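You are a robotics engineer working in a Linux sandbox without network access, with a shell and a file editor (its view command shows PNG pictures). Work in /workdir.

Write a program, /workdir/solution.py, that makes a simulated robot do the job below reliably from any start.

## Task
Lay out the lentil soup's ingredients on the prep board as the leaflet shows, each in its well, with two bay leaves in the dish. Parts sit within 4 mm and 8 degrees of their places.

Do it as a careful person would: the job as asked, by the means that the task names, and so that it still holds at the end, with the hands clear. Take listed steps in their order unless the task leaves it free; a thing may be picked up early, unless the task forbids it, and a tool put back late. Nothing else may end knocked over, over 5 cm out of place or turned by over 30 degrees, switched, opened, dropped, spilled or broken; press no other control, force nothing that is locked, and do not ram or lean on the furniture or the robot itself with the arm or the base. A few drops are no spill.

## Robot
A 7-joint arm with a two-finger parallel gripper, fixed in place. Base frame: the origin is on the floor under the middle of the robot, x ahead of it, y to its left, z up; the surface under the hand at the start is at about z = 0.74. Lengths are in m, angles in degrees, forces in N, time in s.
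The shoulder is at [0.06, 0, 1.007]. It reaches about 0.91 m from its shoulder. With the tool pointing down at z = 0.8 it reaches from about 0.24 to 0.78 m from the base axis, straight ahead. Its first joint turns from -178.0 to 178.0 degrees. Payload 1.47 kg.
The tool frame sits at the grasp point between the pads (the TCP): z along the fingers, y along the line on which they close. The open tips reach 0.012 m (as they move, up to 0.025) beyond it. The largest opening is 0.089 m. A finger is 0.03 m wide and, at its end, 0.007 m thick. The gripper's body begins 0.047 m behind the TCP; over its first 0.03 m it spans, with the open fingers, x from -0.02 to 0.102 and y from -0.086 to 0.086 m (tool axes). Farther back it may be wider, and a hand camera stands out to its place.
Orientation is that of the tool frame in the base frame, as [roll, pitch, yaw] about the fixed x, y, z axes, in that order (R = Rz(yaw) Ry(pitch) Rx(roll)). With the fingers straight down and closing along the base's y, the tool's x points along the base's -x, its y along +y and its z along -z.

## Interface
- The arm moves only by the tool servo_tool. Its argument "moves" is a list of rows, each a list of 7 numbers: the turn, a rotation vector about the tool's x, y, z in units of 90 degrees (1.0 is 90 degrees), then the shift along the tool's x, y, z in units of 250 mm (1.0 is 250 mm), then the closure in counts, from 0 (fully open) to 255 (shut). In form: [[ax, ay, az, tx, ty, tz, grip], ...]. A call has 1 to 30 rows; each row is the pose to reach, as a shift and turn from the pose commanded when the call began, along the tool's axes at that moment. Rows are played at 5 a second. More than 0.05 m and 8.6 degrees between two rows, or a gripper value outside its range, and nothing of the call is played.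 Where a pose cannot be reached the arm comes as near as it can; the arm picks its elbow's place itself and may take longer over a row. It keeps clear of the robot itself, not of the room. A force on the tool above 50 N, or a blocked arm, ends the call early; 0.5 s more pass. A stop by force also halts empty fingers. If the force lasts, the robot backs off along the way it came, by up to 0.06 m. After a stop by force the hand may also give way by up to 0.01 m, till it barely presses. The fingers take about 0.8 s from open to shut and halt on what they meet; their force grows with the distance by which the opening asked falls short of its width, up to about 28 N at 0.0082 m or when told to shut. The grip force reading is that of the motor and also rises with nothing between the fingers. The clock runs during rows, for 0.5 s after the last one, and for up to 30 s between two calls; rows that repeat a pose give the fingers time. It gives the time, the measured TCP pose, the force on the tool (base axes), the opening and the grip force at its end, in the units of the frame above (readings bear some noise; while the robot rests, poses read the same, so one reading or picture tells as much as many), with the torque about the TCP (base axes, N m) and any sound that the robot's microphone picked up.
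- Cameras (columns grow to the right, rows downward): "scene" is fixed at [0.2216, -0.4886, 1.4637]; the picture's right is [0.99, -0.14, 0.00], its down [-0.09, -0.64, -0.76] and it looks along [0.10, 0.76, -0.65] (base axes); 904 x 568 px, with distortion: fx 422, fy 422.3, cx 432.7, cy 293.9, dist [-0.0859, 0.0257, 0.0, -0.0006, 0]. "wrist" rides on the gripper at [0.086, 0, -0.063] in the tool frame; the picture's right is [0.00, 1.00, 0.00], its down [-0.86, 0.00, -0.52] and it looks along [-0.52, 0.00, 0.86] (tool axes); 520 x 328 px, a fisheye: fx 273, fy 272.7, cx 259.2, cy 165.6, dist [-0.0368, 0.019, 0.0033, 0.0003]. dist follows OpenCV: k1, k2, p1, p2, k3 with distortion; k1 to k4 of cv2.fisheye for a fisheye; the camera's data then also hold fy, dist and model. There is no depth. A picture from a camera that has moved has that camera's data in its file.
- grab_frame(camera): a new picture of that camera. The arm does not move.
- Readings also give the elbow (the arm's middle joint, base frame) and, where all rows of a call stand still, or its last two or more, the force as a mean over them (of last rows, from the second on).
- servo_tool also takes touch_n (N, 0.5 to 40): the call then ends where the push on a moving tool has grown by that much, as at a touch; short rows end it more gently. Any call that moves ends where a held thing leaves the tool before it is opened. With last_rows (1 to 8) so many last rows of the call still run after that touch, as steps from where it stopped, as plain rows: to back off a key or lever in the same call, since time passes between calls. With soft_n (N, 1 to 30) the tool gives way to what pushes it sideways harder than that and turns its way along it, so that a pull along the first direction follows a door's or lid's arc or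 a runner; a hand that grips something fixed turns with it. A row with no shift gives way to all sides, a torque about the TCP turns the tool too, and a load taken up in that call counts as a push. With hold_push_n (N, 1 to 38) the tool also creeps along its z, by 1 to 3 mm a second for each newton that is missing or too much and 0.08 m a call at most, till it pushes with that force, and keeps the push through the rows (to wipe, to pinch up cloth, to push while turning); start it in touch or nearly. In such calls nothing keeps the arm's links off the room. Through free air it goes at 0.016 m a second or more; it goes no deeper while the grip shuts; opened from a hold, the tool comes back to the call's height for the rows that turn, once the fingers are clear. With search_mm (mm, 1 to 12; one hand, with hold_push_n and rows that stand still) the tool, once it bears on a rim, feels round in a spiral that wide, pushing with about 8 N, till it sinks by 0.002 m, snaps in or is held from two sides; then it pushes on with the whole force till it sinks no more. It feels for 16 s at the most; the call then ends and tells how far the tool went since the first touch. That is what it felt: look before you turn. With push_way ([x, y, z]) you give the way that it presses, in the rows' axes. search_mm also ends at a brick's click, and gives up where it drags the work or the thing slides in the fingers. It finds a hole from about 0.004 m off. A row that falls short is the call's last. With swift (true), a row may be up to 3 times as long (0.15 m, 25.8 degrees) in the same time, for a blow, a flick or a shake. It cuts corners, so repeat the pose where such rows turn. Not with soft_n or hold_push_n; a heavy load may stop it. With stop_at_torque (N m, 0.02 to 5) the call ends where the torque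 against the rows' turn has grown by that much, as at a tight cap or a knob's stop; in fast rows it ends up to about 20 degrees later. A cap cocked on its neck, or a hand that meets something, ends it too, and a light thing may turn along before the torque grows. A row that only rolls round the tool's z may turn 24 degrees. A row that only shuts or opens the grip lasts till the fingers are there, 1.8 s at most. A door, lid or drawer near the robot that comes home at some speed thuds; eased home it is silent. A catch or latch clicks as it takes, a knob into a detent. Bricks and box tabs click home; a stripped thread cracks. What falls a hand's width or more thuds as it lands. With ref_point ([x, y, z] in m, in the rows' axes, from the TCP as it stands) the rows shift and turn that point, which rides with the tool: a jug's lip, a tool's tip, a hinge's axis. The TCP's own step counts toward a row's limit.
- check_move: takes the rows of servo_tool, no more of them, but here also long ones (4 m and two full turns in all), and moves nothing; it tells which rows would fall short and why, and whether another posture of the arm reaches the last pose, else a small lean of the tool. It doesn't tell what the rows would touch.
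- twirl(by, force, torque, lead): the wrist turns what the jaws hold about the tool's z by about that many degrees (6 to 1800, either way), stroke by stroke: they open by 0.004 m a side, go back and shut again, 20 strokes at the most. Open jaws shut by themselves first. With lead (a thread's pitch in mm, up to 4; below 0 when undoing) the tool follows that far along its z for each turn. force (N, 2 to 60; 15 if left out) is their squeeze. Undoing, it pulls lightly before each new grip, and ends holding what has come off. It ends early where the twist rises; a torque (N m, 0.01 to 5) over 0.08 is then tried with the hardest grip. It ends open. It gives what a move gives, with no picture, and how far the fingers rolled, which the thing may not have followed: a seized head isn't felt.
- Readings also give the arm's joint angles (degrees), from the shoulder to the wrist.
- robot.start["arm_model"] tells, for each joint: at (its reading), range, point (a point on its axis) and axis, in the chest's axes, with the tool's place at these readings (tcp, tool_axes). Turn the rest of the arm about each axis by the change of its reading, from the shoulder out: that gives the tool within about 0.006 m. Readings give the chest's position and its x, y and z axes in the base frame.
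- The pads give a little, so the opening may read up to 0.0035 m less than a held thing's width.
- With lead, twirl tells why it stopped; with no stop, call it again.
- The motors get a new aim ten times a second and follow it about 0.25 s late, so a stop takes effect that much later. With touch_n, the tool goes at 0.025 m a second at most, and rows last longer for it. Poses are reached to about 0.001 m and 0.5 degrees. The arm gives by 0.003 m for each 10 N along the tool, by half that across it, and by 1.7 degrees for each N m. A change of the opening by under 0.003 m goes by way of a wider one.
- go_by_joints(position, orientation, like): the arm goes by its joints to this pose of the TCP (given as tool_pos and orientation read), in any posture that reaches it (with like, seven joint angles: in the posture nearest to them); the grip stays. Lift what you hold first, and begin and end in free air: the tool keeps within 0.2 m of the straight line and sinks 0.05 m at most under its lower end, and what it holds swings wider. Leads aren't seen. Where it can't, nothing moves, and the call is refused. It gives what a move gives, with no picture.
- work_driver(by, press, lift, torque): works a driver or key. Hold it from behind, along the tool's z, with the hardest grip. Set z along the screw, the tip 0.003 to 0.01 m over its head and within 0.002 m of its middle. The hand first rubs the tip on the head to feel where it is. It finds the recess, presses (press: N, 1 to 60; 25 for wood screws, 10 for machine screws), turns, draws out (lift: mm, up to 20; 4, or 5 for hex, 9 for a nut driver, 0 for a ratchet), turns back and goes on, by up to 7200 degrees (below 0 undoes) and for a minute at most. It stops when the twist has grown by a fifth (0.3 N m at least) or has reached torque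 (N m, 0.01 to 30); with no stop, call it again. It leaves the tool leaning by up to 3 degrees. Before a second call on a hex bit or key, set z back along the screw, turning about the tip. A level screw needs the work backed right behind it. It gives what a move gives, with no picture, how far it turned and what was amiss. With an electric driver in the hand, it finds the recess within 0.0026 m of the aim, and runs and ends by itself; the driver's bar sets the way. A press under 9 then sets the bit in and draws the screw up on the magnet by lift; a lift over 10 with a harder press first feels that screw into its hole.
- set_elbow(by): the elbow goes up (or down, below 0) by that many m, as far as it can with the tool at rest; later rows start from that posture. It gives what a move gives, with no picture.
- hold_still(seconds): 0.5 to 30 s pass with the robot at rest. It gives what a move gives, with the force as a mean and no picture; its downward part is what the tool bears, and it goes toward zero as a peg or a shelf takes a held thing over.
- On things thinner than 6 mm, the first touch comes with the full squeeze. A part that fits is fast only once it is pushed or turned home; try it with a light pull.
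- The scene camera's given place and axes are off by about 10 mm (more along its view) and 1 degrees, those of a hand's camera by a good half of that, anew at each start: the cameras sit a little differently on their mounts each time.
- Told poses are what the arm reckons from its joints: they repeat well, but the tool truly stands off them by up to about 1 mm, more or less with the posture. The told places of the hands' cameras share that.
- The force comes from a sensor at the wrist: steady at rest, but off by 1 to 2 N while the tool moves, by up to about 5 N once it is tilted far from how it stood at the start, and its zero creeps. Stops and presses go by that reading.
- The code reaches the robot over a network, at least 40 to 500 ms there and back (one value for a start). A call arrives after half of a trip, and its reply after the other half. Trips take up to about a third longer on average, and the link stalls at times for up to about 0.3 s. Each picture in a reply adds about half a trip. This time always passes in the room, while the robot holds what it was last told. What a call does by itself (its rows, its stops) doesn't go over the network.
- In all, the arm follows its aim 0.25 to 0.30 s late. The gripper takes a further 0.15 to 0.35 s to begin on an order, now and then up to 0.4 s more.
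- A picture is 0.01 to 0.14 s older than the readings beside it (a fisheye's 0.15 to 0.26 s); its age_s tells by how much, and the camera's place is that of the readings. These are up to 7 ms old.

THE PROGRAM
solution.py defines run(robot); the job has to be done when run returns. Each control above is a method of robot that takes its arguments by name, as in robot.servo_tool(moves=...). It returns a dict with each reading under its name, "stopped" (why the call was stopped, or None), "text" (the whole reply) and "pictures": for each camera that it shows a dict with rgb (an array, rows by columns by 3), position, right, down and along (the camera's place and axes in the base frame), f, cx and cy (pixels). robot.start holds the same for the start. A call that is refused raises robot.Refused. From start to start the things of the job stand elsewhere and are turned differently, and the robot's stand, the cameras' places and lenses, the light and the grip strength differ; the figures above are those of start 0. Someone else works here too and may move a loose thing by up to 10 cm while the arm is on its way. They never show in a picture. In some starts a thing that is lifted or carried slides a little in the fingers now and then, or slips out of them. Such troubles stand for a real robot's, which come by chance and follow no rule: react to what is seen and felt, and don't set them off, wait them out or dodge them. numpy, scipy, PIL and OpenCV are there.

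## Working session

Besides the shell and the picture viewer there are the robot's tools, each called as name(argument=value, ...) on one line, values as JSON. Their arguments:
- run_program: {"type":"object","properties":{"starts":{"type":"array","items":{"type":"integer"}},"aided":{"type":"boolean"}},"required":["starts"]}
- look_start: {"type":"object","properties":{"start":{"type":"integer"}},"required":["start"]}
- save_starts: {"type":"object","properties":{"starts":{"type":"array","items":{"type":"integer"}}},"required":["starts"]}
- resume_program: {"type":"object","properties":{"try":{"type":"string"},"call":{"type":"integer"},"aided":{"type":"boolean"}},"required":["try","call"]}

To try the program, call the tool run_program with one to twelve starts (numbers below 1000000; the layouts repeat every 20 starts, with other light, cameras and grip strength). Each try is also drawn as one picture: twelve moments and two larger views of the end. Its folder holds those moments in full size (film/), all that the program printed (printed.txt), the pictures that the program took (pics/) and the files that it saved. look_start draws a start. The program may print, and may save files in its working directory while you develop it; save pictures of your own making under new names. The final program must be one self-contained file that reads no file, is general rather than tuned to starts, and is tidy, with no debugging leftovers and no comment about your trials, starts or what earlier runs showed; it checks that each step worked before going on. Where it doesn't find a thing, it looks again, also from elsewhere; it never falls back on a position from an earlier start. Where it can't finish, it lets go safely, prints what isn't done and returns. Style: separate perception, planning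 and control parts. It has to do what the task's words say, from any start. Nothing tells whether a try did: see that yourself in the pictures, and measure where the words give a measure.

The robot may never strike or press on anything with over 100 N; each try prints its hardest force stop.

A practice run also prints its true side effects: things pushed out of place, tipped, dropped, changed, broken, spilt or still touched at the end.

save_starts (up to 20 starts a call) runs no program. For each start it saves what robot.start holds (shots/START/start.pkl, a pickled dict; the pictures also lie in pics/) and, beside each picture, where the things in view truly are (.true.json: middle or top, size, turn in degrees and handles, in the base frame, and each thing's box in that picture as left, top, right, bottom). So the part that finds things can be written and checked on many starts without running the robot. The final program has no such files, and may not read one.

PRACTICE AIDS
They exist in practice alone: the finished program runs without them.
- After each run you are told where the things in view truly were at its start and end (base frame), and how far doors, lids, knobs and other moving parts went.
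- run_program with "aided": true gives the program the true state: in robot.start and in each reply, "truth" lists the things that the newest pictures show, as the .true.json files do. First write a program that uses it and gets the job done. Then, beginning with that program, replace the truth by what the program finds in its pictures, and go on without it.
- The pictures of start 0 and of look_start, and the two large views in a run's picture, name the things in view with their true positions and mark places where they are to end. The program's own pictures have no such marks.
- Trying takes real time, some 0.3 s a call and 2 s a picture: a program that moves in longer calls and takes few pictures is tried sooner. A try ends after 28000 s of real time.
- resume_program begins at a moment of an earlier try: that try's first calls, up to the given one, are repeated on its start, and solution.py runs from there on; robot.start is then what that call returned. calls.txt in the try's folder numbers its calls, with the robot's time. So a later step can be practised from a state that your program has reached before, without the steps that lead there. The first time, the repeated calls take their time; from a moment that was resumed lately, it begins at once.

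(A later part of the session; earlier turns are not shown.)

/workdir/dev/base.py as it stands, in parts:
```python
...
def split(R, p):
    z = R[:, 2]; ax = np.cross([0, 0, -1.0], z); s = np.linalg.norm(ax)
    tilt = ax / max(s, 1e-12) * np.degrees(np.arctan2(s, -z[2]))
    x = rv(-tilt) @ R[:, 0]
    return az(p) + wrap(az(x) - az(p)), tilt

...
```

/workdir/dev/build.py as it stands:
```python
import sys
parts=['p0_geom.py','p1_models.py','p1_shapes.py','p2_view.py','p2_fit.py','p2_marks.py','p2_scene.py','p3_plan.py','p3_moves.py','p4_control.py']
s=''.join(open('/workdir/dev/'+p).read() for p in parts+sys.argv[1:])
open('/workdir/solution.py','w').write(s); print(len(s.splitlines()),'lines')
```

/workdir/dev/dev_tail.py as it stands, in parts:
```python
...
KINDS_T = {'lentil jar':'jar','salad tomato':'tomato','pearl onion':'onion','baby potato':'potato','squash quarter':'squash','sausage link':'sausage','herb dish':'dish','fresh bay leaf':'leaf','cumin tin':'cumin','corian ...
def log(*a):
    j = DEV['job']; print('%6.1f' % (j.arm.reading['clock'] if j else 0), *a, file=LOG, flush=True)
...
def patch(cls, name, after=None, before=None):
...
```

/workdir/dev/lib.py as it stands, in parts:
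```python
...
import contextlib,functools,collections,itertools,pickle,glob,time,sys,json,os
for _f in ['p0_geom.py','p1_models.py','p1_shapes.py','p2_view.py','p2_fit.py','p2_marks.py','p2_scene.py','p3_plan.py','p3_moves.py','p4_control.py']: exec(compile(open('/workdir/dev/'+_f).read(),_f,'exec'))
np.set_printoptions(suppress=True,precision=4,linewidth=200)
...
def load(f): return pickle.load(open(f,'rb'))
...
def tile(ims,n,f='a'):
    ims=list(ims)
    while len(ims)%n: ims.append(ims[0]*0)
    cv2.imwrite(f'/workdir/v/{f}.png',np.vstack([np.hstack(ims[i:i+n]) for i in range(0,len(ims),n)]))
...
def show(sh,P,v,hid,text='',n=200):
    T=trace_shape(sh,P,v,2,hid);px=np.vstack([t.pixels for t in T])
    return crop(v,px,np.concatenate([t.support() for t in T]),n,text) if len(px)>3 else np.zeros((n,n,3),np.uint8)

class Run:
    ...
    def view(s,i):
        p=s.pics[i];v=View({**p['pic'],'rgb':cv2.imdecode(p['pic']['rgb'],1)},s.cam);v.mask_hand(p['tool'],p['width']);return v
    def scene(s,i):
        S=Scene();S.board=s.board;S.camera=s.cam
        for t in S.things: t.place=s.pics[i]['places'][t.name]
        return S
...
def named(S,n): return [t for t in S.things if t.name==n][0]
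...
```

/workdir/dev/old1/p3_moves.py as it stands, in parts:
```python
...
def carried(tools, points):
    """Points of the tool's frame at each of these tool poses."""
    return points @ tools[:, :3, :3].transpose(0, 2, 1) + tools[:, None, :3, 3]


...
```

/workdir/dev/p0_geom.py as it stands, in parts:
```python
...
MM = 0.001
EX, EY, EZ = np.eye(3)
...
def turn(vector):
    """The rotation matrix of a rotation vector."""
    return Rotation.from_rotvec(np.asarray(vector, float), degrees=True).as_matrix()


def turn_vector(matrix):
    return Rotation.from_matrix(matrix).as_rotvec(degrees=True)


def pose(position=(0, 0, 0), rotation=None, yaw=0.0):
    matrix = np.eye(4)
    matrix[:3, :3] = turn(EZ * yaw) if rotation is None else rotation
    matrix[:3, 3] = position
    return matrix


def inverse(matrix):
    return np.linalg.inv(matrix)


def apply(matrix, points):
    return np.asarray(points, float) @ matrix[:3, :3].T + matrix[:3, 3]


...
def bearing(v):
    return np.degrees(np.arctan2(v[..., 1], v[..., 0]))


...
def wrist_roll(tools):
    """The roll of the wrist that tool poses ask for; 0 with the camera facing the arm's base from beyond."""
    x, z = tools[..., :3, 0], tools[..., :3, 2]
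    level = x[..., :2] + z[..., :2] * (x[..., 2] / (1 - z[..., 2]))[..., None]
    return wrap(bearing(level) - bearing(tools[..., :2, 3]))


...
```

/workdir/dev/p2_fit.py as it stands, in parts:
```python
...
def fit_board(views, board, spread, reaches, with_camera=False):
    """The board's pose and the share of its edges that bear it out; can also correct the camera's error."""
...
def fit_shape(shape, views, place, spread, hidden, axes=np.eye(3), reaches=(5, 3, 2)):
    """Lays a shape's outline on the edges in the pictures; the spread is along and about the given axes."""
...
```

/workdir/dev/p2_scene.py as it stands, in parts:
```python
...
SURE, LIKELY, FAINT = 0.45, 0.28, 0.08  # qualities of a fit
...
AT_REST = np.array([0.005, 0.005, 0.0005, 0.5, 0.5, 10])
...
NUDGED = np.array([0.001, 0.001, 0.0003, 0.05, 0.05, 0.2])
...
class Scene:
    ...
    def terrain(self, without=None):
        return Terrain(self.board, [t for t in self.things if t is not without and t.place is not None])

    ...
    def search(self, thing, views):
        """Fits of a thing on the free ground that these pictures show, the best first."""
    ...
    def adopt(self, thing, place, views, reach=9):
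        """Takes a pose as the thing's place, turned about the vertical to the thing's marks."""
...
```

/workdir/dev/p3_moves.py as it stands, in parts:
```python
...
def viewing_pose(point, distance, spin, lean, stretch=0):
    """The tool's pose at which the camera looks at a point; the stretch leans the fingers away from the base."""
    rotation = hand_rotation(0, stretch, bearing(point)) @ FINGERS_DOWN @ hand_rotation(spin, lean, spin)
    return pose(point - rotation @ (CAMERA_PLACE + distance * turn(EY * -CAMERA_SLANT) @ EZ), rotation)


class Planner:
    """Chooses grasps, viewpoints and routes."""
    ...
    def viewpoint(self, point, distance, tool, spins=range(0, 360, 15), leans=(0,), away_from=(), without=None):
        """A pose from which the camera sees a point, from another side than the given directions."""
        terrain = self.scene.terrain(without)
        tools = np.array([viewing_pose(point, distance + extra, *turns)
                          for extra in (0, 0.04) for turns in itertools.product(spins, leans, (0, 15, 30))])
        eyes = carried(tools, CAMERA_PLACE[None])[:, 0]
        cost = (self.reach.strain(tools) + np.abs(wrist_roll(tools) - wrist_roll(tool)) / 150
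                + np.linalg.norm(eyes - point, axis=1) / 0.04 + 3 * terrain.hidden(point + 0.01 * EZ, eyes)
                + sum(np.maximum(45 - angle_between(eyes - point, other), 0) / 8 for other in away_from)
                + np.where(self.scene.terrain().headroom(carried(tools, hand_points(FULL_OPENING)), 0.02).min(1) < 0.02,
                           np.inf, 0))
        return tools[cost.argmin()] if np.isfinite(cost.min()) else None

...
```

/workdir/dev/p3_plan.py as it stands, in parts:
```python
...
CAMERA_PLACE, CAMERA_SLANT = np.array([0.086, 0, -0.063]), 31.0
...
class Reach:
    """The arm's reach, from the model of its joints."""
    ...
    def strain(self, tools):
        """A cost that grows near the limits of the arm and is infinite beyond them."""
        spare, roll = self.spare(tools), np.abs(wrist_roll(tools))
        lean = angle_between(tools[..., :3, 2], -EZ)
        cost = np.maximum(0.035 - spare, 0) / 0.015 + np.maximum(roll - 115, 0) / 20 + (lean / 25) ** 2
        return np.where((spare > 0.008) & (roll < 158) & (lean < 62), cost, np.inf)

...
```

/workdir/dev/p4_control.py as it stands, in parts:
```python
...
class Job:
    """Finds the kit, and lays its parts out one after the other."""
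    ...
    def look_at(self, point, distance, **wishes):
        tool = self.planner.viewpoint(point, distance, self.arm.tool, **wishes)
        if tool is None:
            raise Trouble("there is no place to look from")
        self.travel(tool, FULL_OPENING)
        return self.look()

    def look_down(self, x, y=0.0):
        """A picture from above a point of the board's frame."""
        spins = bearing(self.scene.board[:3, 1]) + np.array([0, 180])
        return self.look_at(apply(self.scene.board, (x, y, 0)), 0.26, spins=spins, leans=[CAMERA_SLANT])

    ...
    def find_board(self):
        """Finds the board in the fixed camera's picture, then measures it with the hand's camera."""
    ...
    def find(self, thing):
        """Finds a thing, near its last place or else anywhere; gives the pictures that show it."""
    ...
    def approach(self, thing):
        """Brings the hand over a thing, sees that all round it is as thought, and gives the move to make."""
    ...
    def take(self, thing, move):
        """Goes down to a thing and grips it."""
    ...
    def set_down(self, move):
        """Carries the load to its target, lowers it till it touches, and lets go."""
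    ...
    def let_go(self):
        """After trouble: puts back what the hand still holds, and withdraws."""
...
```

View /workdir/v/a.png

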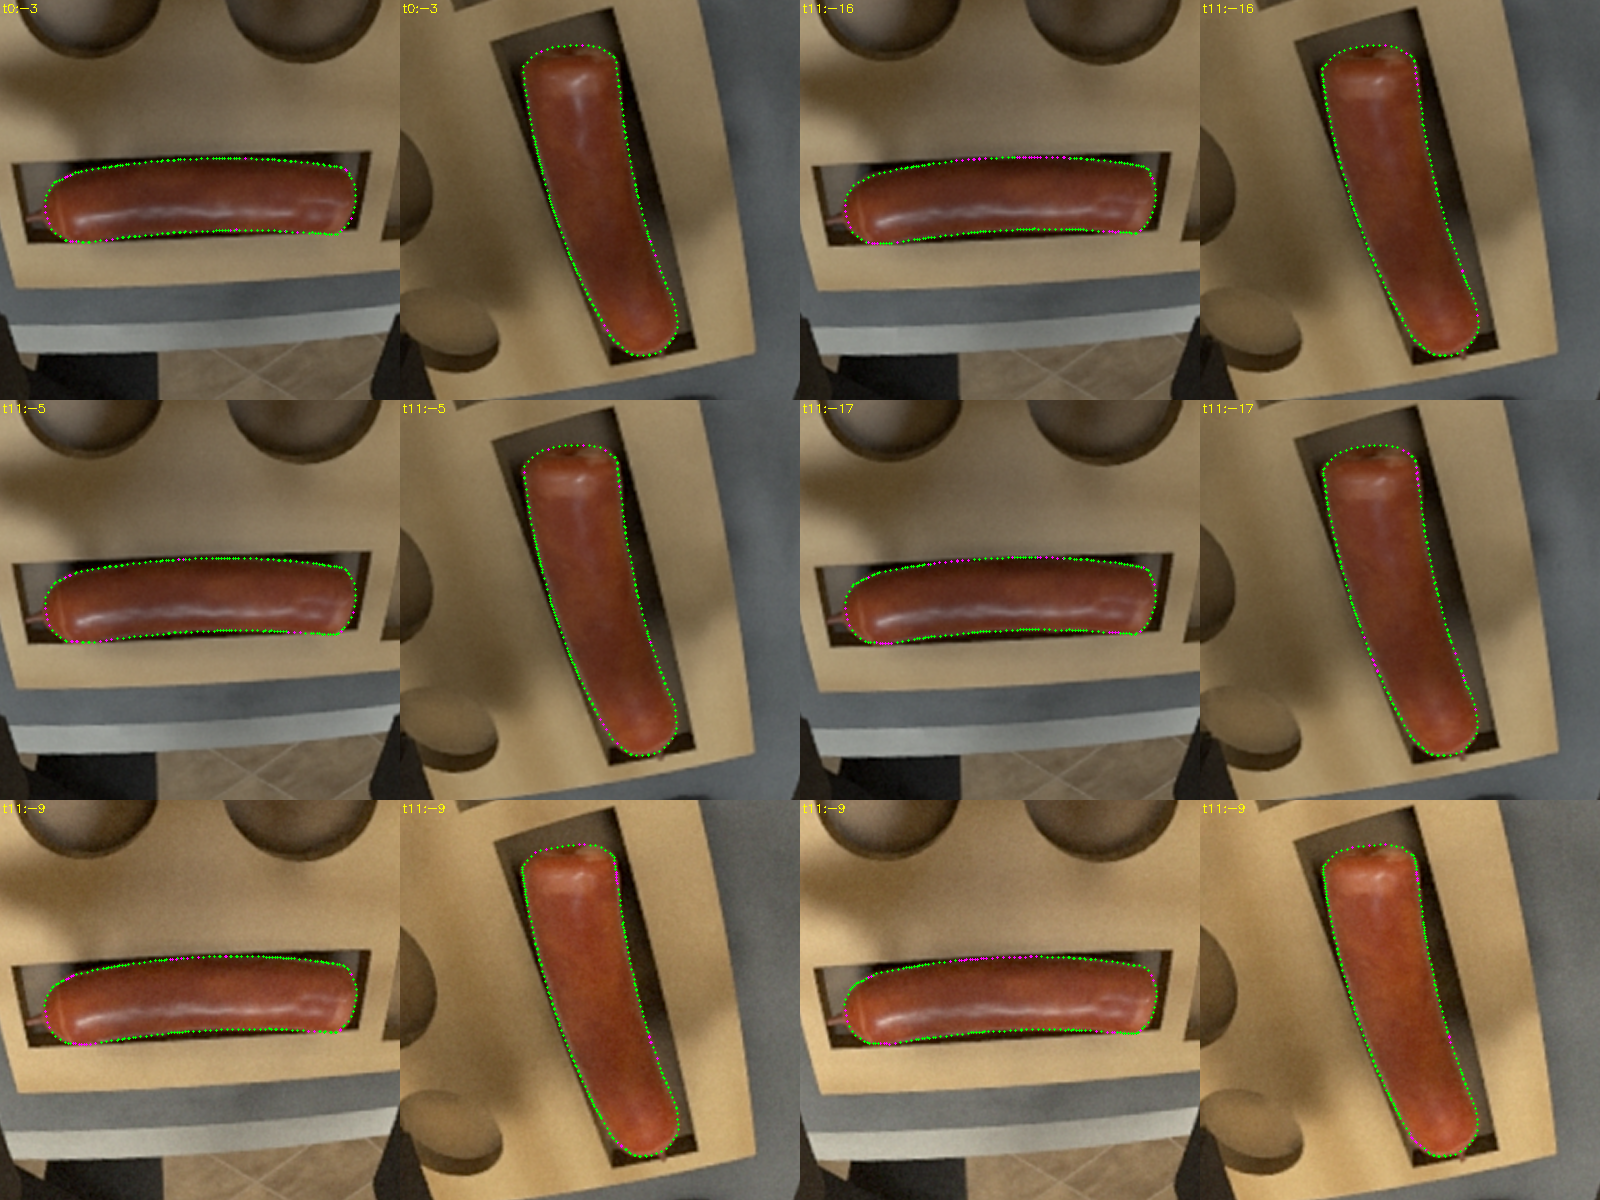

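```bash
cd /workdir/dev && python3 - <<'E'
s=open('p3_moves.py').read()
old=s[s.index("        tools = np.array([viewing_pose(point, distance + extra"):s.index("                + np.linalg.norm(eyes - point, axis=1) / 0.04")]
new='''        ways = np.array(list(itertools.product((distance, distance + 0.04), spins, leans, (0, 15, 30))))
        tools = np.array([viewing_pose(point, *way) for way in ways])
        eyes = carried(tools, CAMERA_PLACE[None])[:, 0]
        cost = (self.reach.strain(tools) + np.abs(wrist_roll(tools) - wrist_roll(tool)) / 150 + ways[:, 3] / 8
'''
s=s.replace(old,new); open('p3_moves.py','w').write(s)
E
cat > x2.py <<'E'

import os
START = int(os.getcwd().split('start')[-1]) if 'start' in os.getcwd() else -1
def tr(kind):
    T = DEV['job'].arm.reading.get('truth') or DEV['truth']
    ts = [t for t in T if KINDS_T.get(t['name']) == kind]
    return ts[0] if ts else None
def experiment(robot):
    j = Job(robot); a = j.arm; S = j.scene; log('start', START, os.getcwd())
    j.find_board(); v = j.look_down(-.32); th = {t.name: t for t in S.things}
    for t in S.things:
        if t.kind in ('tomato', 'onion', 'potato', 'squash', 'sausage'):
            f = S.search(t, [v])
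            if f and f[0].quality > SURE: S.adopt(t, f[0].place, [v], 180)
    t = th['sausage']; DEV['cur'] = 'sausage'; tilt = 0; seq = []; goal = t.goal.copy()
    def note():
        x = tr('sausage')
        if x: seq.append((x['tilt'], round(float(apply(inverse(S.board), x['centre'])[1] * 1000), 1)))
    patch(Arm, 'grip', lambda *a: note()); patch(Arm, 'feel', lambda *a: note()); patch(Job, 'release', lambda *a: note())
    for trial in range(16):
        off, angle = ((2, 0), (2.5, 0), (2, 2), (-1, 2), (2, 0))[(trial + START) % 5]; del seq[:]
        t.goal = goal @ pose([0, off * MM, 0])
        try:
            move = j.approach(t); j.take(t, move); t.roll = 11 if tilt > 8 else angle; j.set_down(move); n = len(PICS)
            y = bearing(S.board[:3, 1])
            for side in (0, 180):
                with contextlib.suppress(Trouble): j.look_at(t.middle, .19, spins=y + side + np.arange(-30, 31, 15), leans=[-24], without=t)
            x = [x for x in DEV['truth'] if x['name'] == 'sausage link'][0]
            log('SAUSAGE trial', trial, 'off', off, 'angle', angle, 'from', tilt, 'pic', n, len(PICS) - n, 'end', x['tilt'], seq[2:]); tilt = x['tilt']
        except Trouble as e:
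            log('SAUSAGE trouble', e); j.let_go()
            with contextlib.suppress(Trouble): j.find(t)
E
python3 build.py dev_tail.py x2.py
cat > t16.py <<'E'
from lib import *
r=Run('013_start24');S=r.scene(len(r.pics)-1);st=load('/workdir/shots/4/start.pkl');P=Planner(S,Reach(st));t=named(S,'sausage');y=bearing(S.board[:3,1])
for side in (0,180):
    T=P.viewpoint(t.middle,.19,r.pics[55]['tool'],spins=y+side+np.arange(-30,31,15),leans=[-24],without=t)
    print(T if T is None else (apply(inverse(S.board),apply(T,CAMERA_PLACE))-t.goal[:3,3],wrist_roll(T)))
E
python3 t16.py
```

```text
1748 lines
(array([0.0783, 0.1343, 0.1089]), np.float64(-13.953624085706878))
(array([ 0.0783, -0.1352,  0.1087]), np.float64(-130.64778731148593))
```

run_program(starts=[1,2,3,5,9], aided=true)

```text
start 1: the program ran to its end; ended at 711 s after 345 calls; force stops 0; side effects: none; picture: runs/015_start1/film.png
truly, at the start (base frame, m): prep board middle [0.528, 0.222, 0.762], turned -45.0 degrees; sausage link middle [0.199, 0.452, 0.766], turned 41.0 degrees; squash quarter middle [0.415, 0.491, 0.772], turned -37.0 degrees; baby potato middle [0.219, 0.374, 0.772], turned 25.0 degrees; baby potato middle [0.293, 0.334, 0.772], turned 60.0 degrees; pearl onion middle [0.323, 0.568, 0.778], turned -25.0 degrees; salad tomato middle [0.323, 0.434, 0.774], turned -45.0 degrees; lentil jar middle [0.786, 0.119, 0.795], turned -45.0 degrees; oregano tin middle [0.829, -0.036, 0.771], turned -45.0 degrees; cumin tin middle [0.712, 0.059, 0.771], turned -45.0 degrees; coriander tin middle [0.853, 0.059, 0.771], turned -45.0 degrees; herb dish middle [0.643, -0.034, 0.766], turned -45.0 degrees; fresh bay leaf middle [0.708, -0.121, 0.787], turned -50.0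 degrees; fresh bay leaf middle [0.736, -0.15, 0.787], turned -50.0 degrees
truly, at the end (base frame, m): prep board middle [0.528, 0.222, 0.762], turned -45.0 degrees; sausage link middle [0.402, 0.236, 0.774], turned -45.0 degrees; squash quarter middle [0.415, 0.491, 0.772], turned -37.0 degrees; baby potato middle [0.219, 0.374, 0.772], turned 25.0 degrees; baby potato middle [0.293, 0.334, 0.772], turned 60.0 degrees; pearl onion middle [0.323, 0.568, 0.778], turned -25.0 degrees; salad tomato middle [0.323, 0.434, 0.774], turned -45.0 degrees; lentil jar middle [0.786, 0.119, 0.795], turned -45.0 degrees; oregano tin middle [0.829, -0.036, 0.771], turned -45.0 degrees; cumin tin middle [0.712, 0.059, 0.771], turned -45.0 degrees; coriander tin middle [0.853, 0.059, 0.771], turned -45.0 degrees; herb dish middle [0.643, -0.034, 0.766], turned -45.0 degrees; fresh bay leaf middle [0.708, -0.121, 0.787], turned -53.0 degrees; fresh bay leaf middle [0.736, -0.15, 0.787], turned -52.0 degrees; slate board middle [0.528, 0.222, 0.759], turned -45.0 degrees; recipe leaflet middle [0.72, 0.458, 0.873], turned -44.0 degrees

start 2: the program ran to its end; ended at 620 s after 335 calls; force stops 0; side effects: none; picture: runs/015_start2/film.png
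truly, at the start (base frame, m): prep board middle [0.539, 0.221, 0.762], turned -44.0 degrees; sausage link middle [0.207, 0.446, 0.766], turned 42.0 degrees; squash quarter middle [0.422, 0.488, 0.772], turned -36.0 degrees; baby potato middle [0.227, 0.368, 0.772], turned 26.0 degrees; baby potato middle [0.302, 0.329, 0.772], turned 61.0 degrees; pearl onion middle [0.329, 0.564, 0.778], turned -24.0 degrees; salad tomato middle [0.331, 0.43, 0.774], turned -44.0 degrees; lentil jar middle [0.799, 0.122, 0.795], turned -44.0 degrees; oregano tin middle [0.843, -0.033, 0.771], turned -44.0 degrees; cumin tin middle [0.725, 0.061, 0.771], turned -44.0 degrees; coriander tin middle [0.867, 0.063, 0.771], turned -44.0 degrees; herb dish middle [0.657, -0.034, 0.766], turned -44.0 degrees; fresh bay leaf middle [0.724, -0.12, 0.787], turned -49.0 degrees; fresh bay leaf middle [0.752, -0.148, 0.787], turned -49.0 degrees
truly, at the end (base frame, m): prep board middle [0.54, 0.222, 0.762], turned -44.0 degrees; sausage link middle [0.414, 0.234, 0.774], turned -45.0 degrees; squash quarter middle [0.422, 0.488, 0.772], turned -36.0 degrees; baby potato middle [0.227, 0.368, 0.772], turned 26.0 degrees; baby potato middle [0.302, 0.329, 0.772], turned 61.0 degrees; pearl onion middle [0.329, 0.564, 0.778], turned -24.0 degrees; salad tomato middle [0.331, 0.43, 0.774], turned -44.0 degrees; lentil jar middle [0.799, 0.122, 0.795], turned -44.0 degrees; oregano tin middle [0.843, -0.033, 0.771], turned -44.0 degrees; cumin tin middle [0.725, 0.061, 0.771], turned -44.0 degrees; coriander tin middle [0.867, 0.063, 0.771], turned -44.0 degrees; herb dish middle [0.657, -0.034, 0.766], turned -44.0 degrees; fresh bay leaf middle [0.724, -0.12, 0.787], turned -51.0 degrees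; fresh bay leaf middle [0.752, -0.148, 0.787], turned -51.0 degrees; slate board middle [0.539, 0.221, 0.759], turned -44.0 degrees; paprika tin middle [0.786, 0.015, 0.771], turned -44.0 degrees

start 3: the program ran to its end; ended at 563 s after 329 calls; force stops 0; side effects: none; picture: runs/015_start3/film.png
truly, at the start (base frame, m): prep board middle [0.528, 0.222, 0.762], turned -45.0 degrees; sausage link middle [0.199, 0.452, 0.766], turned 41.0 degrees; squash quarter middle [0.415, 0.491, 0.772], turned -37.0 degrees; baby potato middle [0.219, 0.374, 0.772], turned 25.0 degrees; baby potato middle [0.293, 0.334, 0.772], turned 60.0 degrees; pearl onion middle [0.323, 0.568, 0.778], turned -25.0 degrees; salad tomato middle [0.323, 0.434, 0.774], turned -45.0 degrees; lentil jar middle [0.786, 0.119, 0.795], turned -45.0 degrees; oregano tin middle [0.829, -0.036, 0.771], turned -45.0 degrees; cumin tin middle [0.712, 0.059, 0.771], turned -45.0 degrees; coriander tin middle [0.853, 0.059, 0.771], turned -45.0 degrees; herb dish middle [0.643, -0.034, 0.766], turned -45.0 degrees; fresh bay leaf middle [0.708, -0.121, 0.787], turned -50.0 degrees; fresh bay leaf middle [0.736, -0.15, 0.787], turned -50.0 degrees
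truly, at the end (base frame, m): prep board middle [0.53, 0.223, 0.762], turned -45.0 degrees; sausage link middle [0.403, 0.237, 0.774], turned -45.0 degrees; squash quarter middle [0.415, 0.491, 0.772], turned -37.0 degrees; baby potato middle [0.219, 0.374, 0.772], turned 25.0 degrees; baby potato middle [0.293, 0.334, 0.772], turned 60.0 degrees; pearl onion middle [0.323, 0.568, 0.778], turned -25.0 degrees; salad tomato middle [0.323, 0.434, 0.774], turned -45.0 degrees; lentil jar middle [0.786, 0.119, 0.795], turned -45.0 degrees; oregano tin middle [0.829, -0.036, 0.771], turned -45.0 degrees; cumin tin middle [0.712, 0.059, 0.771], turned -45.0 degrees; coriander tin middle [0.853, 0.059, 0.771], turned -45.0 degrees; herb dish middle [0.643, -0.034, 0.766], turned -45.0 degrees; fresh bay leaf middle [0.708, -0.121, 0.787], turned -52.0 degrees; fresh bay leaf middle [0.736, -0.15, 0.787], turned -51.0 degrees; slate board middle [0.528, 0.222, 0.759], turned -45.0 degrees; recipe leaflet middle [0.706, 0.481, 0.873], turned -44.0 degrees

start 5: the program ran to its end; ended at 668 s after 341 calls; force stops 0; side effects: none; picture: runs/015_start5/film.png
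truly, at the start (base frame, m): prep board middle [0.532, 0.224, 0.762], turned -45.0 degrees; sausage link middle [0.204, 0.455, 0.766], turned 41.0 degrees; squash quarter middle [0.42, 0.493, 0.772], turned -37.0 degrees; baby potato middle [0.223, 0.377, 0.772], turned 25.0 degrees; baby potato middle [0.298, 0.337, 0.772], turned 60.0 degrees; pearl onion middle [0.328, 0.571, 0.778], turned -25.0 degrees; salad tomato middle [0.328, 0.437, 0.774], turned -45.0 degrees; lentil jar middle [0.79, 0.121, 0.795], turned -45.0 degrees; oregano tin middle [0.833, -0.034, 0.771], turned -45.0 degrees; cumin tin middle [0.716, 0.061, 0.771], turned -45.0 degrees; coriander tin middle [0.857, 0.061, 0.771], turned -45.0 degrees; herb dish middle [0.647, -0.032, 0.766], turned -45.0 degrees; fresh bay leaf middle [0.712, -0.119, 0.787], turned -50.0 degrees; fresh bay leaf middle [0.74, -0.147, 0.787], turned -50.0 degrees; slate board middle [0.532, 0.224, 0.759], turned -45.0 degrees
truly, at the end (base frame, m): prep board middle [0.533, 0.224, 0.762], turned -45.0 degrees; sausage link middle [0.406, 0.238, 0.774], turned -45.0 degrees; squash quarter middle [0.42, 0.493, 0.772], turned -37.0 degrees; baby potato middle [0.223, 0.377, 0.772], turned 25.0 degrees; baby potato middle [0.298, 0.337, 0.772], turned 60.0 degrees; pearl onion middle [0.328, 0.571, 0.778], turned -25.0 degrees; salad tomato middle [0.328, 0.437, 0.774], turned -45.0 degrees; lentil jar middle [0.79, 0.121, 0.795], turned -45.0 degrees; oregano tin middle [0.833, -0.034, 0.771], turned -45.0 degrees; cumin tin middle [0.716, 0.061, 0.771], turned -45.0 degrees; coriander tin middle [0.857, 0.061, 0.771], turned -45.0 degrees; herb dish middle [0.647, -0.032, 0.766], turned -45.0 degrees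; fresh bay leaf middle [0.712, -0.119, 0.787], turned -52.0 degrees; fresh bay leaf middle [0.74, -0.148, 0.787], turned -52.0 degrees; slate board middle [0.532, 0.224, 0.759], turned -45.0 degrees; paprika tin middle [0.776, 0.015, 0.771], turned -45.0 degrees

start 9: the program ran to its end; ended at 723 s after 355 calls; force stops 0; side effects: none; picture: runs/015_start9/film.png
truly, at the start (base frame, m): prep board middle [0.528, 0.222, 0.762], turned -45.0 degrees; sausage link middle [0.199, 0.452, 0.766], turned 41.0 degrees; squash quarter middle [0.415, 0.491, 0.772], turned -37.0 degrees; baby potato middle [0.219, 0.374, 0.772], turned 25.0 degrees; baby potato middle [0.293, 0.334, 0.772], turned 60.0 degrees; pearl onion middle [0.323, 0.568, 0.778], turned -25.0 degrees; salad tomato middle [0.323, 0.434, 0.774], turned -45.0 degrees; lentil jar middle [0.786, 0.119, 0.795], turned -45.0 degrees; oregano tin middle [0.829, -0.036, 0.771], turned -45.0 degrees; cumin tin middle [0.712, 0.059, 0.771], turned -45.0 degrees; coriander tin middle [0.853, 0.059, 0.771], turned -45.0 degrees; herb dish middle [0.643, -0.034, 0.766], turned -45.0 degrees; fresh bay leaf middle [0.708, -0.121, 0.787], turned -50.0 degrees; fresh bay leaf middle [0.736, -0.15, 0.787], turned -50.0 degrees; slate board middle [0.528, 0.222, 0.759], turned -45.0 degrees
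truly, at the end (base frame, m): prep board middle [0.529, 0.222, 0.762], turned -45.0 degrees; sausage link middle [0.403, 0.237, 0.774], turned -45.0 degrees; squash quarter middle [0.415, 0.491, 0.772], turned -37.0 degrees; baby potato middle [0.219, 0.374, 0.772], turned 25.0 degrees; baby potato middle [0.293, 0.334, 0.772], turned 60.0 degrees; pearl onion middle [0.323, 0.568, 0.778], turned -25.0 degrees; salad tomato middle [0.323, 0.434, 0.774], turned -45.0 degrees; lentil jar middle [0.786, 0.119, 0.795], turned -45.0 degrees; oregano tin middle [0.829, -0.036, 0.771], turned -45.0 degrees; cumin tin middle [0.712, 0.059, 0.771], turned -45.0 degrees; coriander tin middle [0.853, 0.059, 0.771], turned -45.0 degrees; herb dish middle [0.643, -0.034, 0.766], turned -45.0 degrees; fresh bay leaf middle [0.708, -0.121, 0.787], turned -52.0 degrees; fresh bay leaf middle [0.736, -0.15, 0.787], turned -52.0 degrees; slate board middle [0.528, 0.222, 0.759], turned -45.0 degrees; recipe leaflet middle [0.732, 0.451, 0.873], turned -43.0 degrees
```

```bash
cd /workdir/dev && cat > t15.py <<'E'
from lib import *
import re
ims=[]
for s in map(int,sys.argv[1:]):
    r=Run(f'015_start{s}');txt=open(f'/workdir/runs/015_start{s}/log.txt').read();print(s,re.findall(r'(?:trouble|BOARD MOVED) .*',txt))
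    for m in re.finditer(r'trial (\d+) off (\S+) angle (\d) from (\d+) pic (\d+) (\d) end (\d+) (.*)',txt):
        i=int(m[5])
        if m[6]!='2': print(m[0]);continue
        S=r.scene(i);t=named(S,'sausage');vs=[r.view(i),r.view(i+1)];S.board=fit_board(vs,S.board,NUDGED*2,(6,4,2))[0];hid=S.terrain(t).hidden
        P0=fit_shape(t.shape,vs,S.board@t.goal@pose([0,.002,0]),AT_REST,hid).place
        P=P0@pose(rotation=turn(EX*-5))
        for k in range(3): P=fit_shape(t.shape,vs,P,(.003,.003,.003,20,.5,3),hid,axes=S.board[:3,:3],reaches=(2,2)).place
        Q=inverse(S.board)@P;print('  off',m[2],'a',m[3],'from',m[4],'END',m[7],'est %.0f y %.1f'%(turn_vector(Q[:3,:3])[0],Q[1,3]*1000+82),re.sub(r'[ ()]','',m[8])[-36:])
        if len(ims)<8: ims+=[show(t.shape,P,v,hid,'t'+m[7],400) for v in vs]
tile(ims,4)
E
python3 t15.py 1 2 3 5 9
```

```text
1 []
  off 2.5 a 0 from 0 END 0 est -5 y 2.1 [1,-80.0,0,-80.0,0,-80.0]
  off 2 a 2 from 0 END 0 est -4 y 2.7 [3,-79.3,0,-79.3,0,-79.3]
  off -1 a 2 from 0 END 11 est -6 y -0.6 [4,-82.8,11,-82.8,11,-82.8]
  off 2 a 0 from 11 END 0 est -3 y 2.6 [2,-79.3,0,-79.3,0,-79.3]
  off 2 a 0 from 0 END 0 est -3 y 2.7 [2,-79.3,0,-79.3,0,-79.3]
  off 2.5 a 0 from 0 END 1 est -3 y 2.7 [2,-79.3,1,-79.3,1,-79.3]
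  off 2 a 2 from 1 END 0 est -4 y 2.7 [5,-79.3,1,-79.3,0,-79.3]
  off -1 a 2 from 0 END 11 est -11 y 0.9 [4,-82.8,9,-81.4,11,-81.4]
  off 2 a 0 from 11 END 0 est -5 y 2.7 .4,11,-81.4,2,-80.0,0,-78.6,0,-78.6]
  off 2 a 0 from 0 END 2 est 3 y 2.8 [1,-78.6,2,-78.6,2,-78.6]
  off 2.5 a 0 from 2 END 1 est -3 y 2.7 [3,-80.0,1,-79.3,1,-79.3]
  off 2 a 2 from 1 END 1 est -3 y 2.6 [3,-80.0,1,-78.6,1,-78.6]
  off -1 a 2 from 1 END 11 est -4 y 0.3 [4,-83.5,12,-81.4,11,-82.1]
  off 2 a 0 from 11 END 0 est -3 y 2.7 [2,-79.3,0,-79.3,0,-79.3]
  off 2 a 0 from 0 END 0 est -3 y 2.7 [1,-79.3,0,-79.3,0,-79.3]
  off 2.5 a 0 from 0 END 2 est -3 y 2.8 [1,-79.3,2,-79.3,2,-79.3]
2 []
  off 2 a 2 from 0 END 0 est -3 y 2.5 [4,-79.5,1,-79.5,0,-79.5]
  off -1 a 2 from 0 END 11 est -8 y -0.5 [5,-83.0,11,-81.6,11,-81.6]
  off 2 a 0 from 11 END 4 est -5 y 2.8 [1,-80.2,0,-80.2,4,-78.8]
  off 2 a 0 from 4 END 3 est -5 y 2.7 [2,-78.8,3,-78.8,3,-78.8]
  off 2.5 a 0 from 3 END 0 est -2 y 2.2 [1,-78.8,0,-78.8,0,-78.8]
  off 2 a 2 from 0 END 0 est -2 y 2.8 [2,-78.8,0,-78.8,0,-78.8]
  off -1 a 2 from 0 END 11 est -11 y 0.2 [4,-83.0,11,-81.6,11,-81.6]
  off 2 a 0 from 11 END 3 est -5 y 2.7 [2,-79.5,3,-78.8,3,-78.8]
  off 2 a 0 from 3 END 3 est -4 y 2.8 [2,-78.8,3,-78.8,3,-78.8]
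  off 2.5 a 0 from 3 END 1 est -3 y 2.6 [1,-78.8,1,-78.8,1,-78.8]
  off 2 a 2 from 1 END 0 est -2 y 2.8 [3,-78.8,0,-78.8,0,-78.8]
  off -1 a 2 from 0 END 11 est -8 y -0.6 [4,-81.6,11,-81.6,11,-81.6]
  off 2 a 0 from 11 END 0 est -3 y 2.3 [1,-78.8,0,-78.8,0,-78.8]
  off 2 a 0 from 0 END 1 est -3 y 2.8 [3,-78.8,1,-78.1,1,-78.1]
  off 2.5 a 0 from 1 END 3 est -1 y 2.7 [2,-76.7,3,-77.4,3,-77.4]
  off 2 a 2 from 3 END 0 est -2 y 2.2 [7,-77.4,0,-77.4,0,-77.4]
3 ["trouble it isn't where it was", 'BOARD MOVED (-0.5 1.9 0.0 y-0 t0)']
  off -1 a 2 from 0 END 11 est -10 y -0.9 [4,-83.8,11,-83.0,11,-83.0]
  off 2 a 0 from 11 END 0 est -3 y 2.5 [0,-79.5,0,-79.5,0,-79.5]
  off 2 a 0 from 0 END 2 est -3 y 2.9 [3,-79.5,2,-78.8,2,-78.8]
  off 2.5 a 0 from 2 END 0 est -4 y 2.7 [2,-79.5,0,-78.8,0,-78.8]
  off 2 a 2 from 0 END 3 est -2 y 2.8 [4,-78.8,3,-78.1,3,-78.1]
  off -1 a 2 from 3 END 11 est -12 y 1.4 [6,-80.9,9,-80.2,11,-79.5]
  off 2 a 0 from 11 END 0 est -4 y 2.5 [0,-78.8,0,-78.8,0,-78.8]
  off 2.5 a 0 from 0 END 0 est -3 y 1.7 [1,-79.5,0,-79.5,0,-79.5]
  off 2 a 2 from 0 END 0 est -4 y 2.4 [2,-78.8,0,-78.8,0,-78.8]
  off -1 a 2 from 0 END 11 est -12 y 0.6 [5,-80.9,10,-79.5,11,-79.5]
  off 2 a 0 from 11 END 0 est -3 y 2.5 [0,-78.1,0,-78.1,0,-78.1]
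  off 2 a 0 from 0 END 0 est -4 y 2.7 [1,-77.4,0,-77.4,0,-77.4]
  off 2.5 a 0 from 0 END 2 est -2 y 2.7 [2,-78.9,2,-79.7,2,-79.7]
  off 2 a 2 from 2 END 2 est -3 y 2.8 [5,-79.7,2,-78.9,2,-78.9]
  off -1 a 2 from 2 END 11 est -14 y 1.5 [5,-81.8,7,-80.4,11,-80.4]
5 []
  off 2 a 0 from 0 END 0 est -2 y 2.1 [0,-79.9,0,-79.9,0,-79.9]
  off 2.5 a 0 from 0 END 0 est -3 y 2.7 [0,-79.2,0,-79.9,0,-79.2]
  off 2 a 2 from 0 END 0 est -2 y 2.6 [1,-79.9,0,-79.9,0,-79.9]
  off -1 a 2 from 0 END 11 est -11 y -0.2 [2,-82.7,11,-82.0,11,-82.0]
  off 2 a 0 from 11 END 0 est -2 y 1.7 [0,-80.6,0,-80.6,0,-80.6]
  off 2 a 0 from 0 END 0 est -4 y 1.9 [0,-79.9,0,-80.6,0,-80.6]
  off 2.5 a 0 from 0 END 0 est -2 y 2.7 [0,-79.2,0,-79.2,0,-79.2]
  off 2 a 2 from 0 END 2 est -1 y 2.9 [1,-79.2,2,-79.2,2,-79.2]
  off -1 a 2 from 2 END 11 est -9 y -0.4 [4,-83.4,11,-82.0,11,-82.0]
  off 2 a 0 from 11 END 0 est -1 y 1.4 [0,-80.6,0,-80.6,0,-80.6]
  off 2 a 0 from 0 END 0 est -1 y 2.5 [0,-79.2,0,-79.2,0,-79.2]
  off 2.5 a 0 from 0 END 0 est -1 y 3.0 [1,-79.2,1,-79.2,0,-79.2]
  off 2 a 2 from 0 END 0 est -2 y 2.6 [2,-79.9,0,-79.2,0,-79.2]
  off -1 a 2 from 0 END 11 est -12 y 1.2 [2,-82.7,6,-81.3,11,-80.6]
  off 2 a 0 from 11 END 0 est -2 y 2.0 [1,-79.9,0,-79.9,0,-79.9]
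  off 2 a 0 from 0 END 0 est -2 y 2.1 [1,-79.9,0,-79.9,0,-79.9]
9 []
  off 2 a 0 from 0 END 0 est -2 y 2.2 [1,-78.9,0,-78.9,0,-78.9]
  off 2 a 0 from 0 END 0 est -4 y 2.7 [2,-78.9,0,-78.9,0,-78.9]
  off 2.5 a 0 from 0 END 1 est -2 y 2.7 [2,-78.9,1,-78.9,1,-78.9]
  off 2 a 2 from 1 END 0 est -2 y 2.3 [5,-79.6,0,-78.9,0,-78.9]
  off -1 a 2 from 0 END 11 est -11 y 0.7 [4,-81.7,11,-80.3,11,-80.3]
  off 2 a 0 from 11 END 0 est -3 y 2.4 [2,-78.9,1,-78.9,0,-78.9]
  off 2 a 0 from 0 END 1 est -4 y 2.8 [2,-78.9,1,-78.2,1,-78.2]
  off 2.5 a 0 from 1 END 2 est -1 y 2.8 [1,-78.2,2,-78.2,2,-78.2]
  off 2 a 2 from 2 END 1 est -2 y 2.8 [4,-78.2,1,-78.2,1,-78.2]
  off -1 a 2 from 1 END 11 est -10 y 1.2 [4,-81.0,8,-80.3,11,-78.9]
  off 2 a 0 from 11 END 1 est -4 y 2.8 [2,-78.2,1,-78.2,1,-78.2]
  off 2 a 0 from 1 END 0 est -2 y 2.0 [1,-78.2,0,-78.2,0,-78.2]
  off 2.5 a 0 from 0 END 0 est -3 y 2.7 [0,-77.5,0,-77.5,0,-77.5]
  off 2 a 2 from 0 END 2 est -1 y 2.7 [3,-78.2,2,-78.2,2,-78.2]
  off -1 a 2 from 2 END 11 est -13 y 1.8 [4,-80.3,9,-78.9,11,-78.9]
  off 2 a 0 from 11 END 5 est -9 y 2.7 [1,-78.9,5,-77.5,5,-77.5]
```

View /workdir/v/a.png

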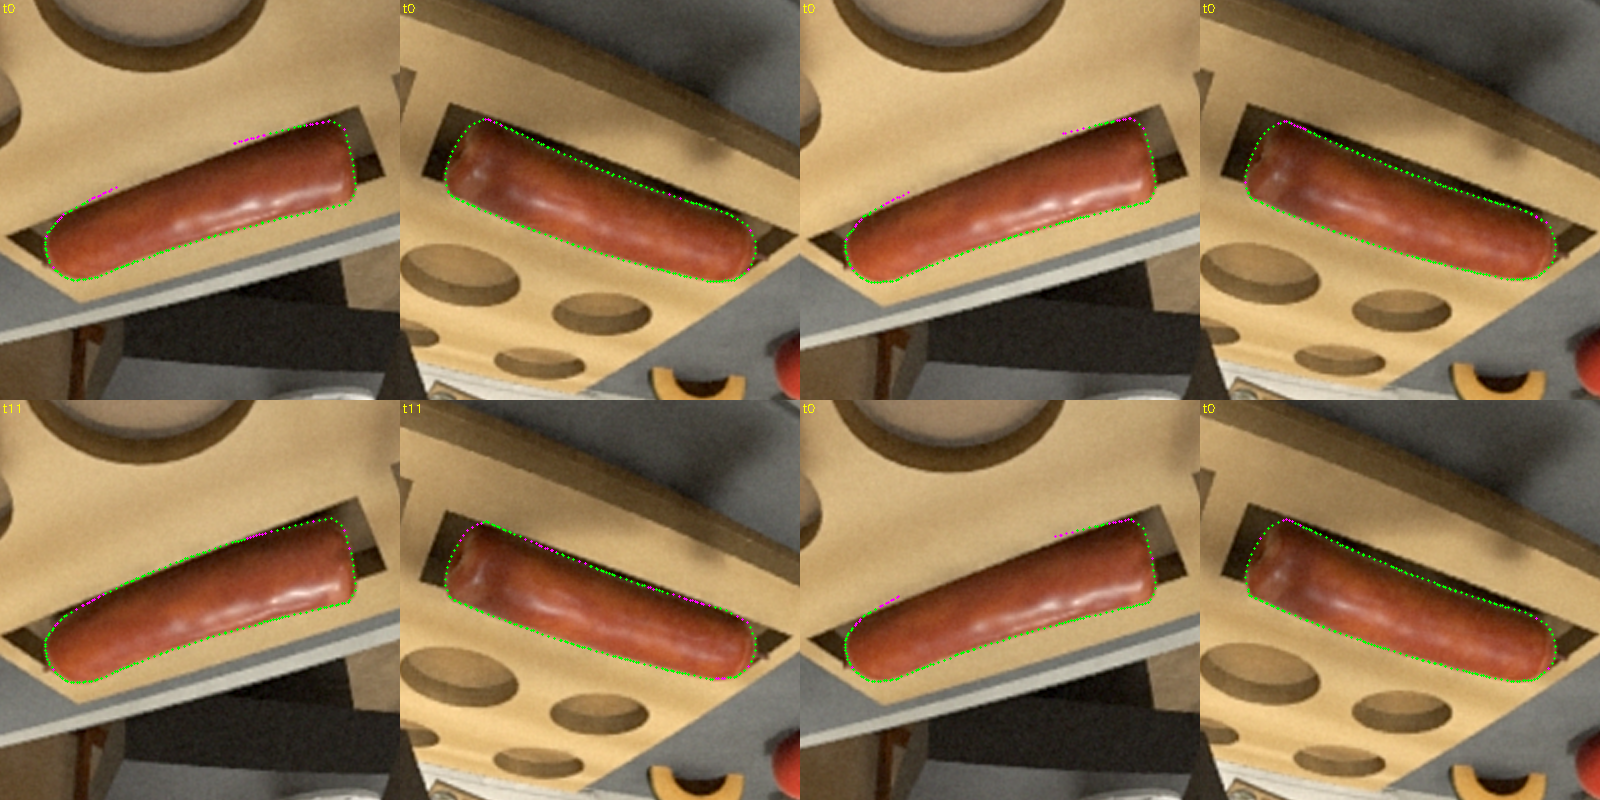

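```bash
cd /workdir/dev && cat > t15.py <<'E'
from lib import *
import re
res=collections.defaultdict(list)
for s in map(int,sys.argv[1:]):
    r=Run(f'015_start{s}');txt=open(f'/workdir/runs/015_start{s}/log.txt').read()
    for m in re.finditer(r'trial (\d+) off (\S+) angle (\d) from (\d+) pic (\d+) (\d) end (\d+) (.*)',txt):
        i=int(m[5])
        S=r.scene(i);t=named(S,'sausage');vs=[r.view(i),r.view(i+1)];S.board=fit_board(vs,S.board,NUDGED*2,(6,4,2))[0];hid=S.terrain(t).hidden
        P0=fit_shape(t.shape,vs,S.board@t.goal@pose([0,.002,0]),AT_REST,hid).place
        for v,(h,sp) in enumerate([(.004,(.003,.003,.003,20,.5,3)),(.004,(.003,.003,.0005,40,.5,3)),(0,(.003,.003,.003,40,2,3))]):
            P=P0
            for k in range(2): P=fit_shape(t.shape,vs,P,sp,lambda p,e:p[...,2]<P0[2,3]+h,axes=P0[:3,:3],reaches=(3,2)).place
            res[v,int(m[7])].append(round(turn_vector(P0[:3,:3].T@P[:3,:3])[0]))
for k in sorted(res): print(k,sorted(res[k]))
E
python3 t15.py 1 2 3 5 9
```

```text
(0, 0) [0, 0, 0, 1, 1, 1, 1, 1, 1, 1, 1, 1, 1, 1, 2, 2, 2, 2, 2, 2, 2, 2, 2, 2, 2, 2, 2, 2, 2, 2, 2, 2, 2, 2, 3, 3, 3, 3, 4]
(0, 1) [-2, 0, 1, 1, 2, 2, 2, 2, 3]
(0, 2) [1, 2, 2, 2, 3, 3, 3, 4]
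(0, 3) [-4, -3, -3, 3, 3]
(0, 4) [-4]
(0, 5) [-8]
(0, 11) [-14, -14, -14, -14, -13, -13, -13, -13, -12, -12, -12, -12, -12, -12, -11, -10]
(1, 0) [0, 1, 1, 1, 1, 1, 1, 1, 1, 1, 1, 1, 1, 2, 2, 2, 2, 2, 2, 2, 2, 2, 2, 2, 2, 2, 2, 2, 2, 2, 2, 2, 2, 2, 3, 3, 3, 3, 3]
(1, 1) [-2, 0, 1, 1, 2, 2, 2, 2, 3]
(1, 2) [1, 2, 2, 2, 2, 3, 4, 4]
(1, 3) [-4, -3, -3, 3, 4]
(1, 4) [-4]
(1, 5) [-8]
(1, 11) [-14, -14, -14, -13, -13, -13, -12, -12, -12, -12, -12, -12, -11, -11, -11, -10]
(2, 0) [0, 0, 0, 1, 1, 1, 1, 1, 1, 1, 1, 1, 1, 1, 2, 2, 2, 2, 2, 2, 2, 2, 2, 2, 2, 2, 2, 2, 2, 2, 2, 2, 2, 3, 3, 3, 3, 3, 4]
(2, 1) [0, 0, 1, 1, 2, 2, 2, 3, 3]
(2, 2) [1, 2, 2, 2, 3, 3, 3, 3]
(2, 3) [-5, -3, -3, 3, 3]
(2, 4) [-4]
(2, 5) [-8]
(2, 11) [-14, -14, -13, -13, -13, -13, -13, -13, -12, -12, -12, -12, -11, -11, -10, -10]
```

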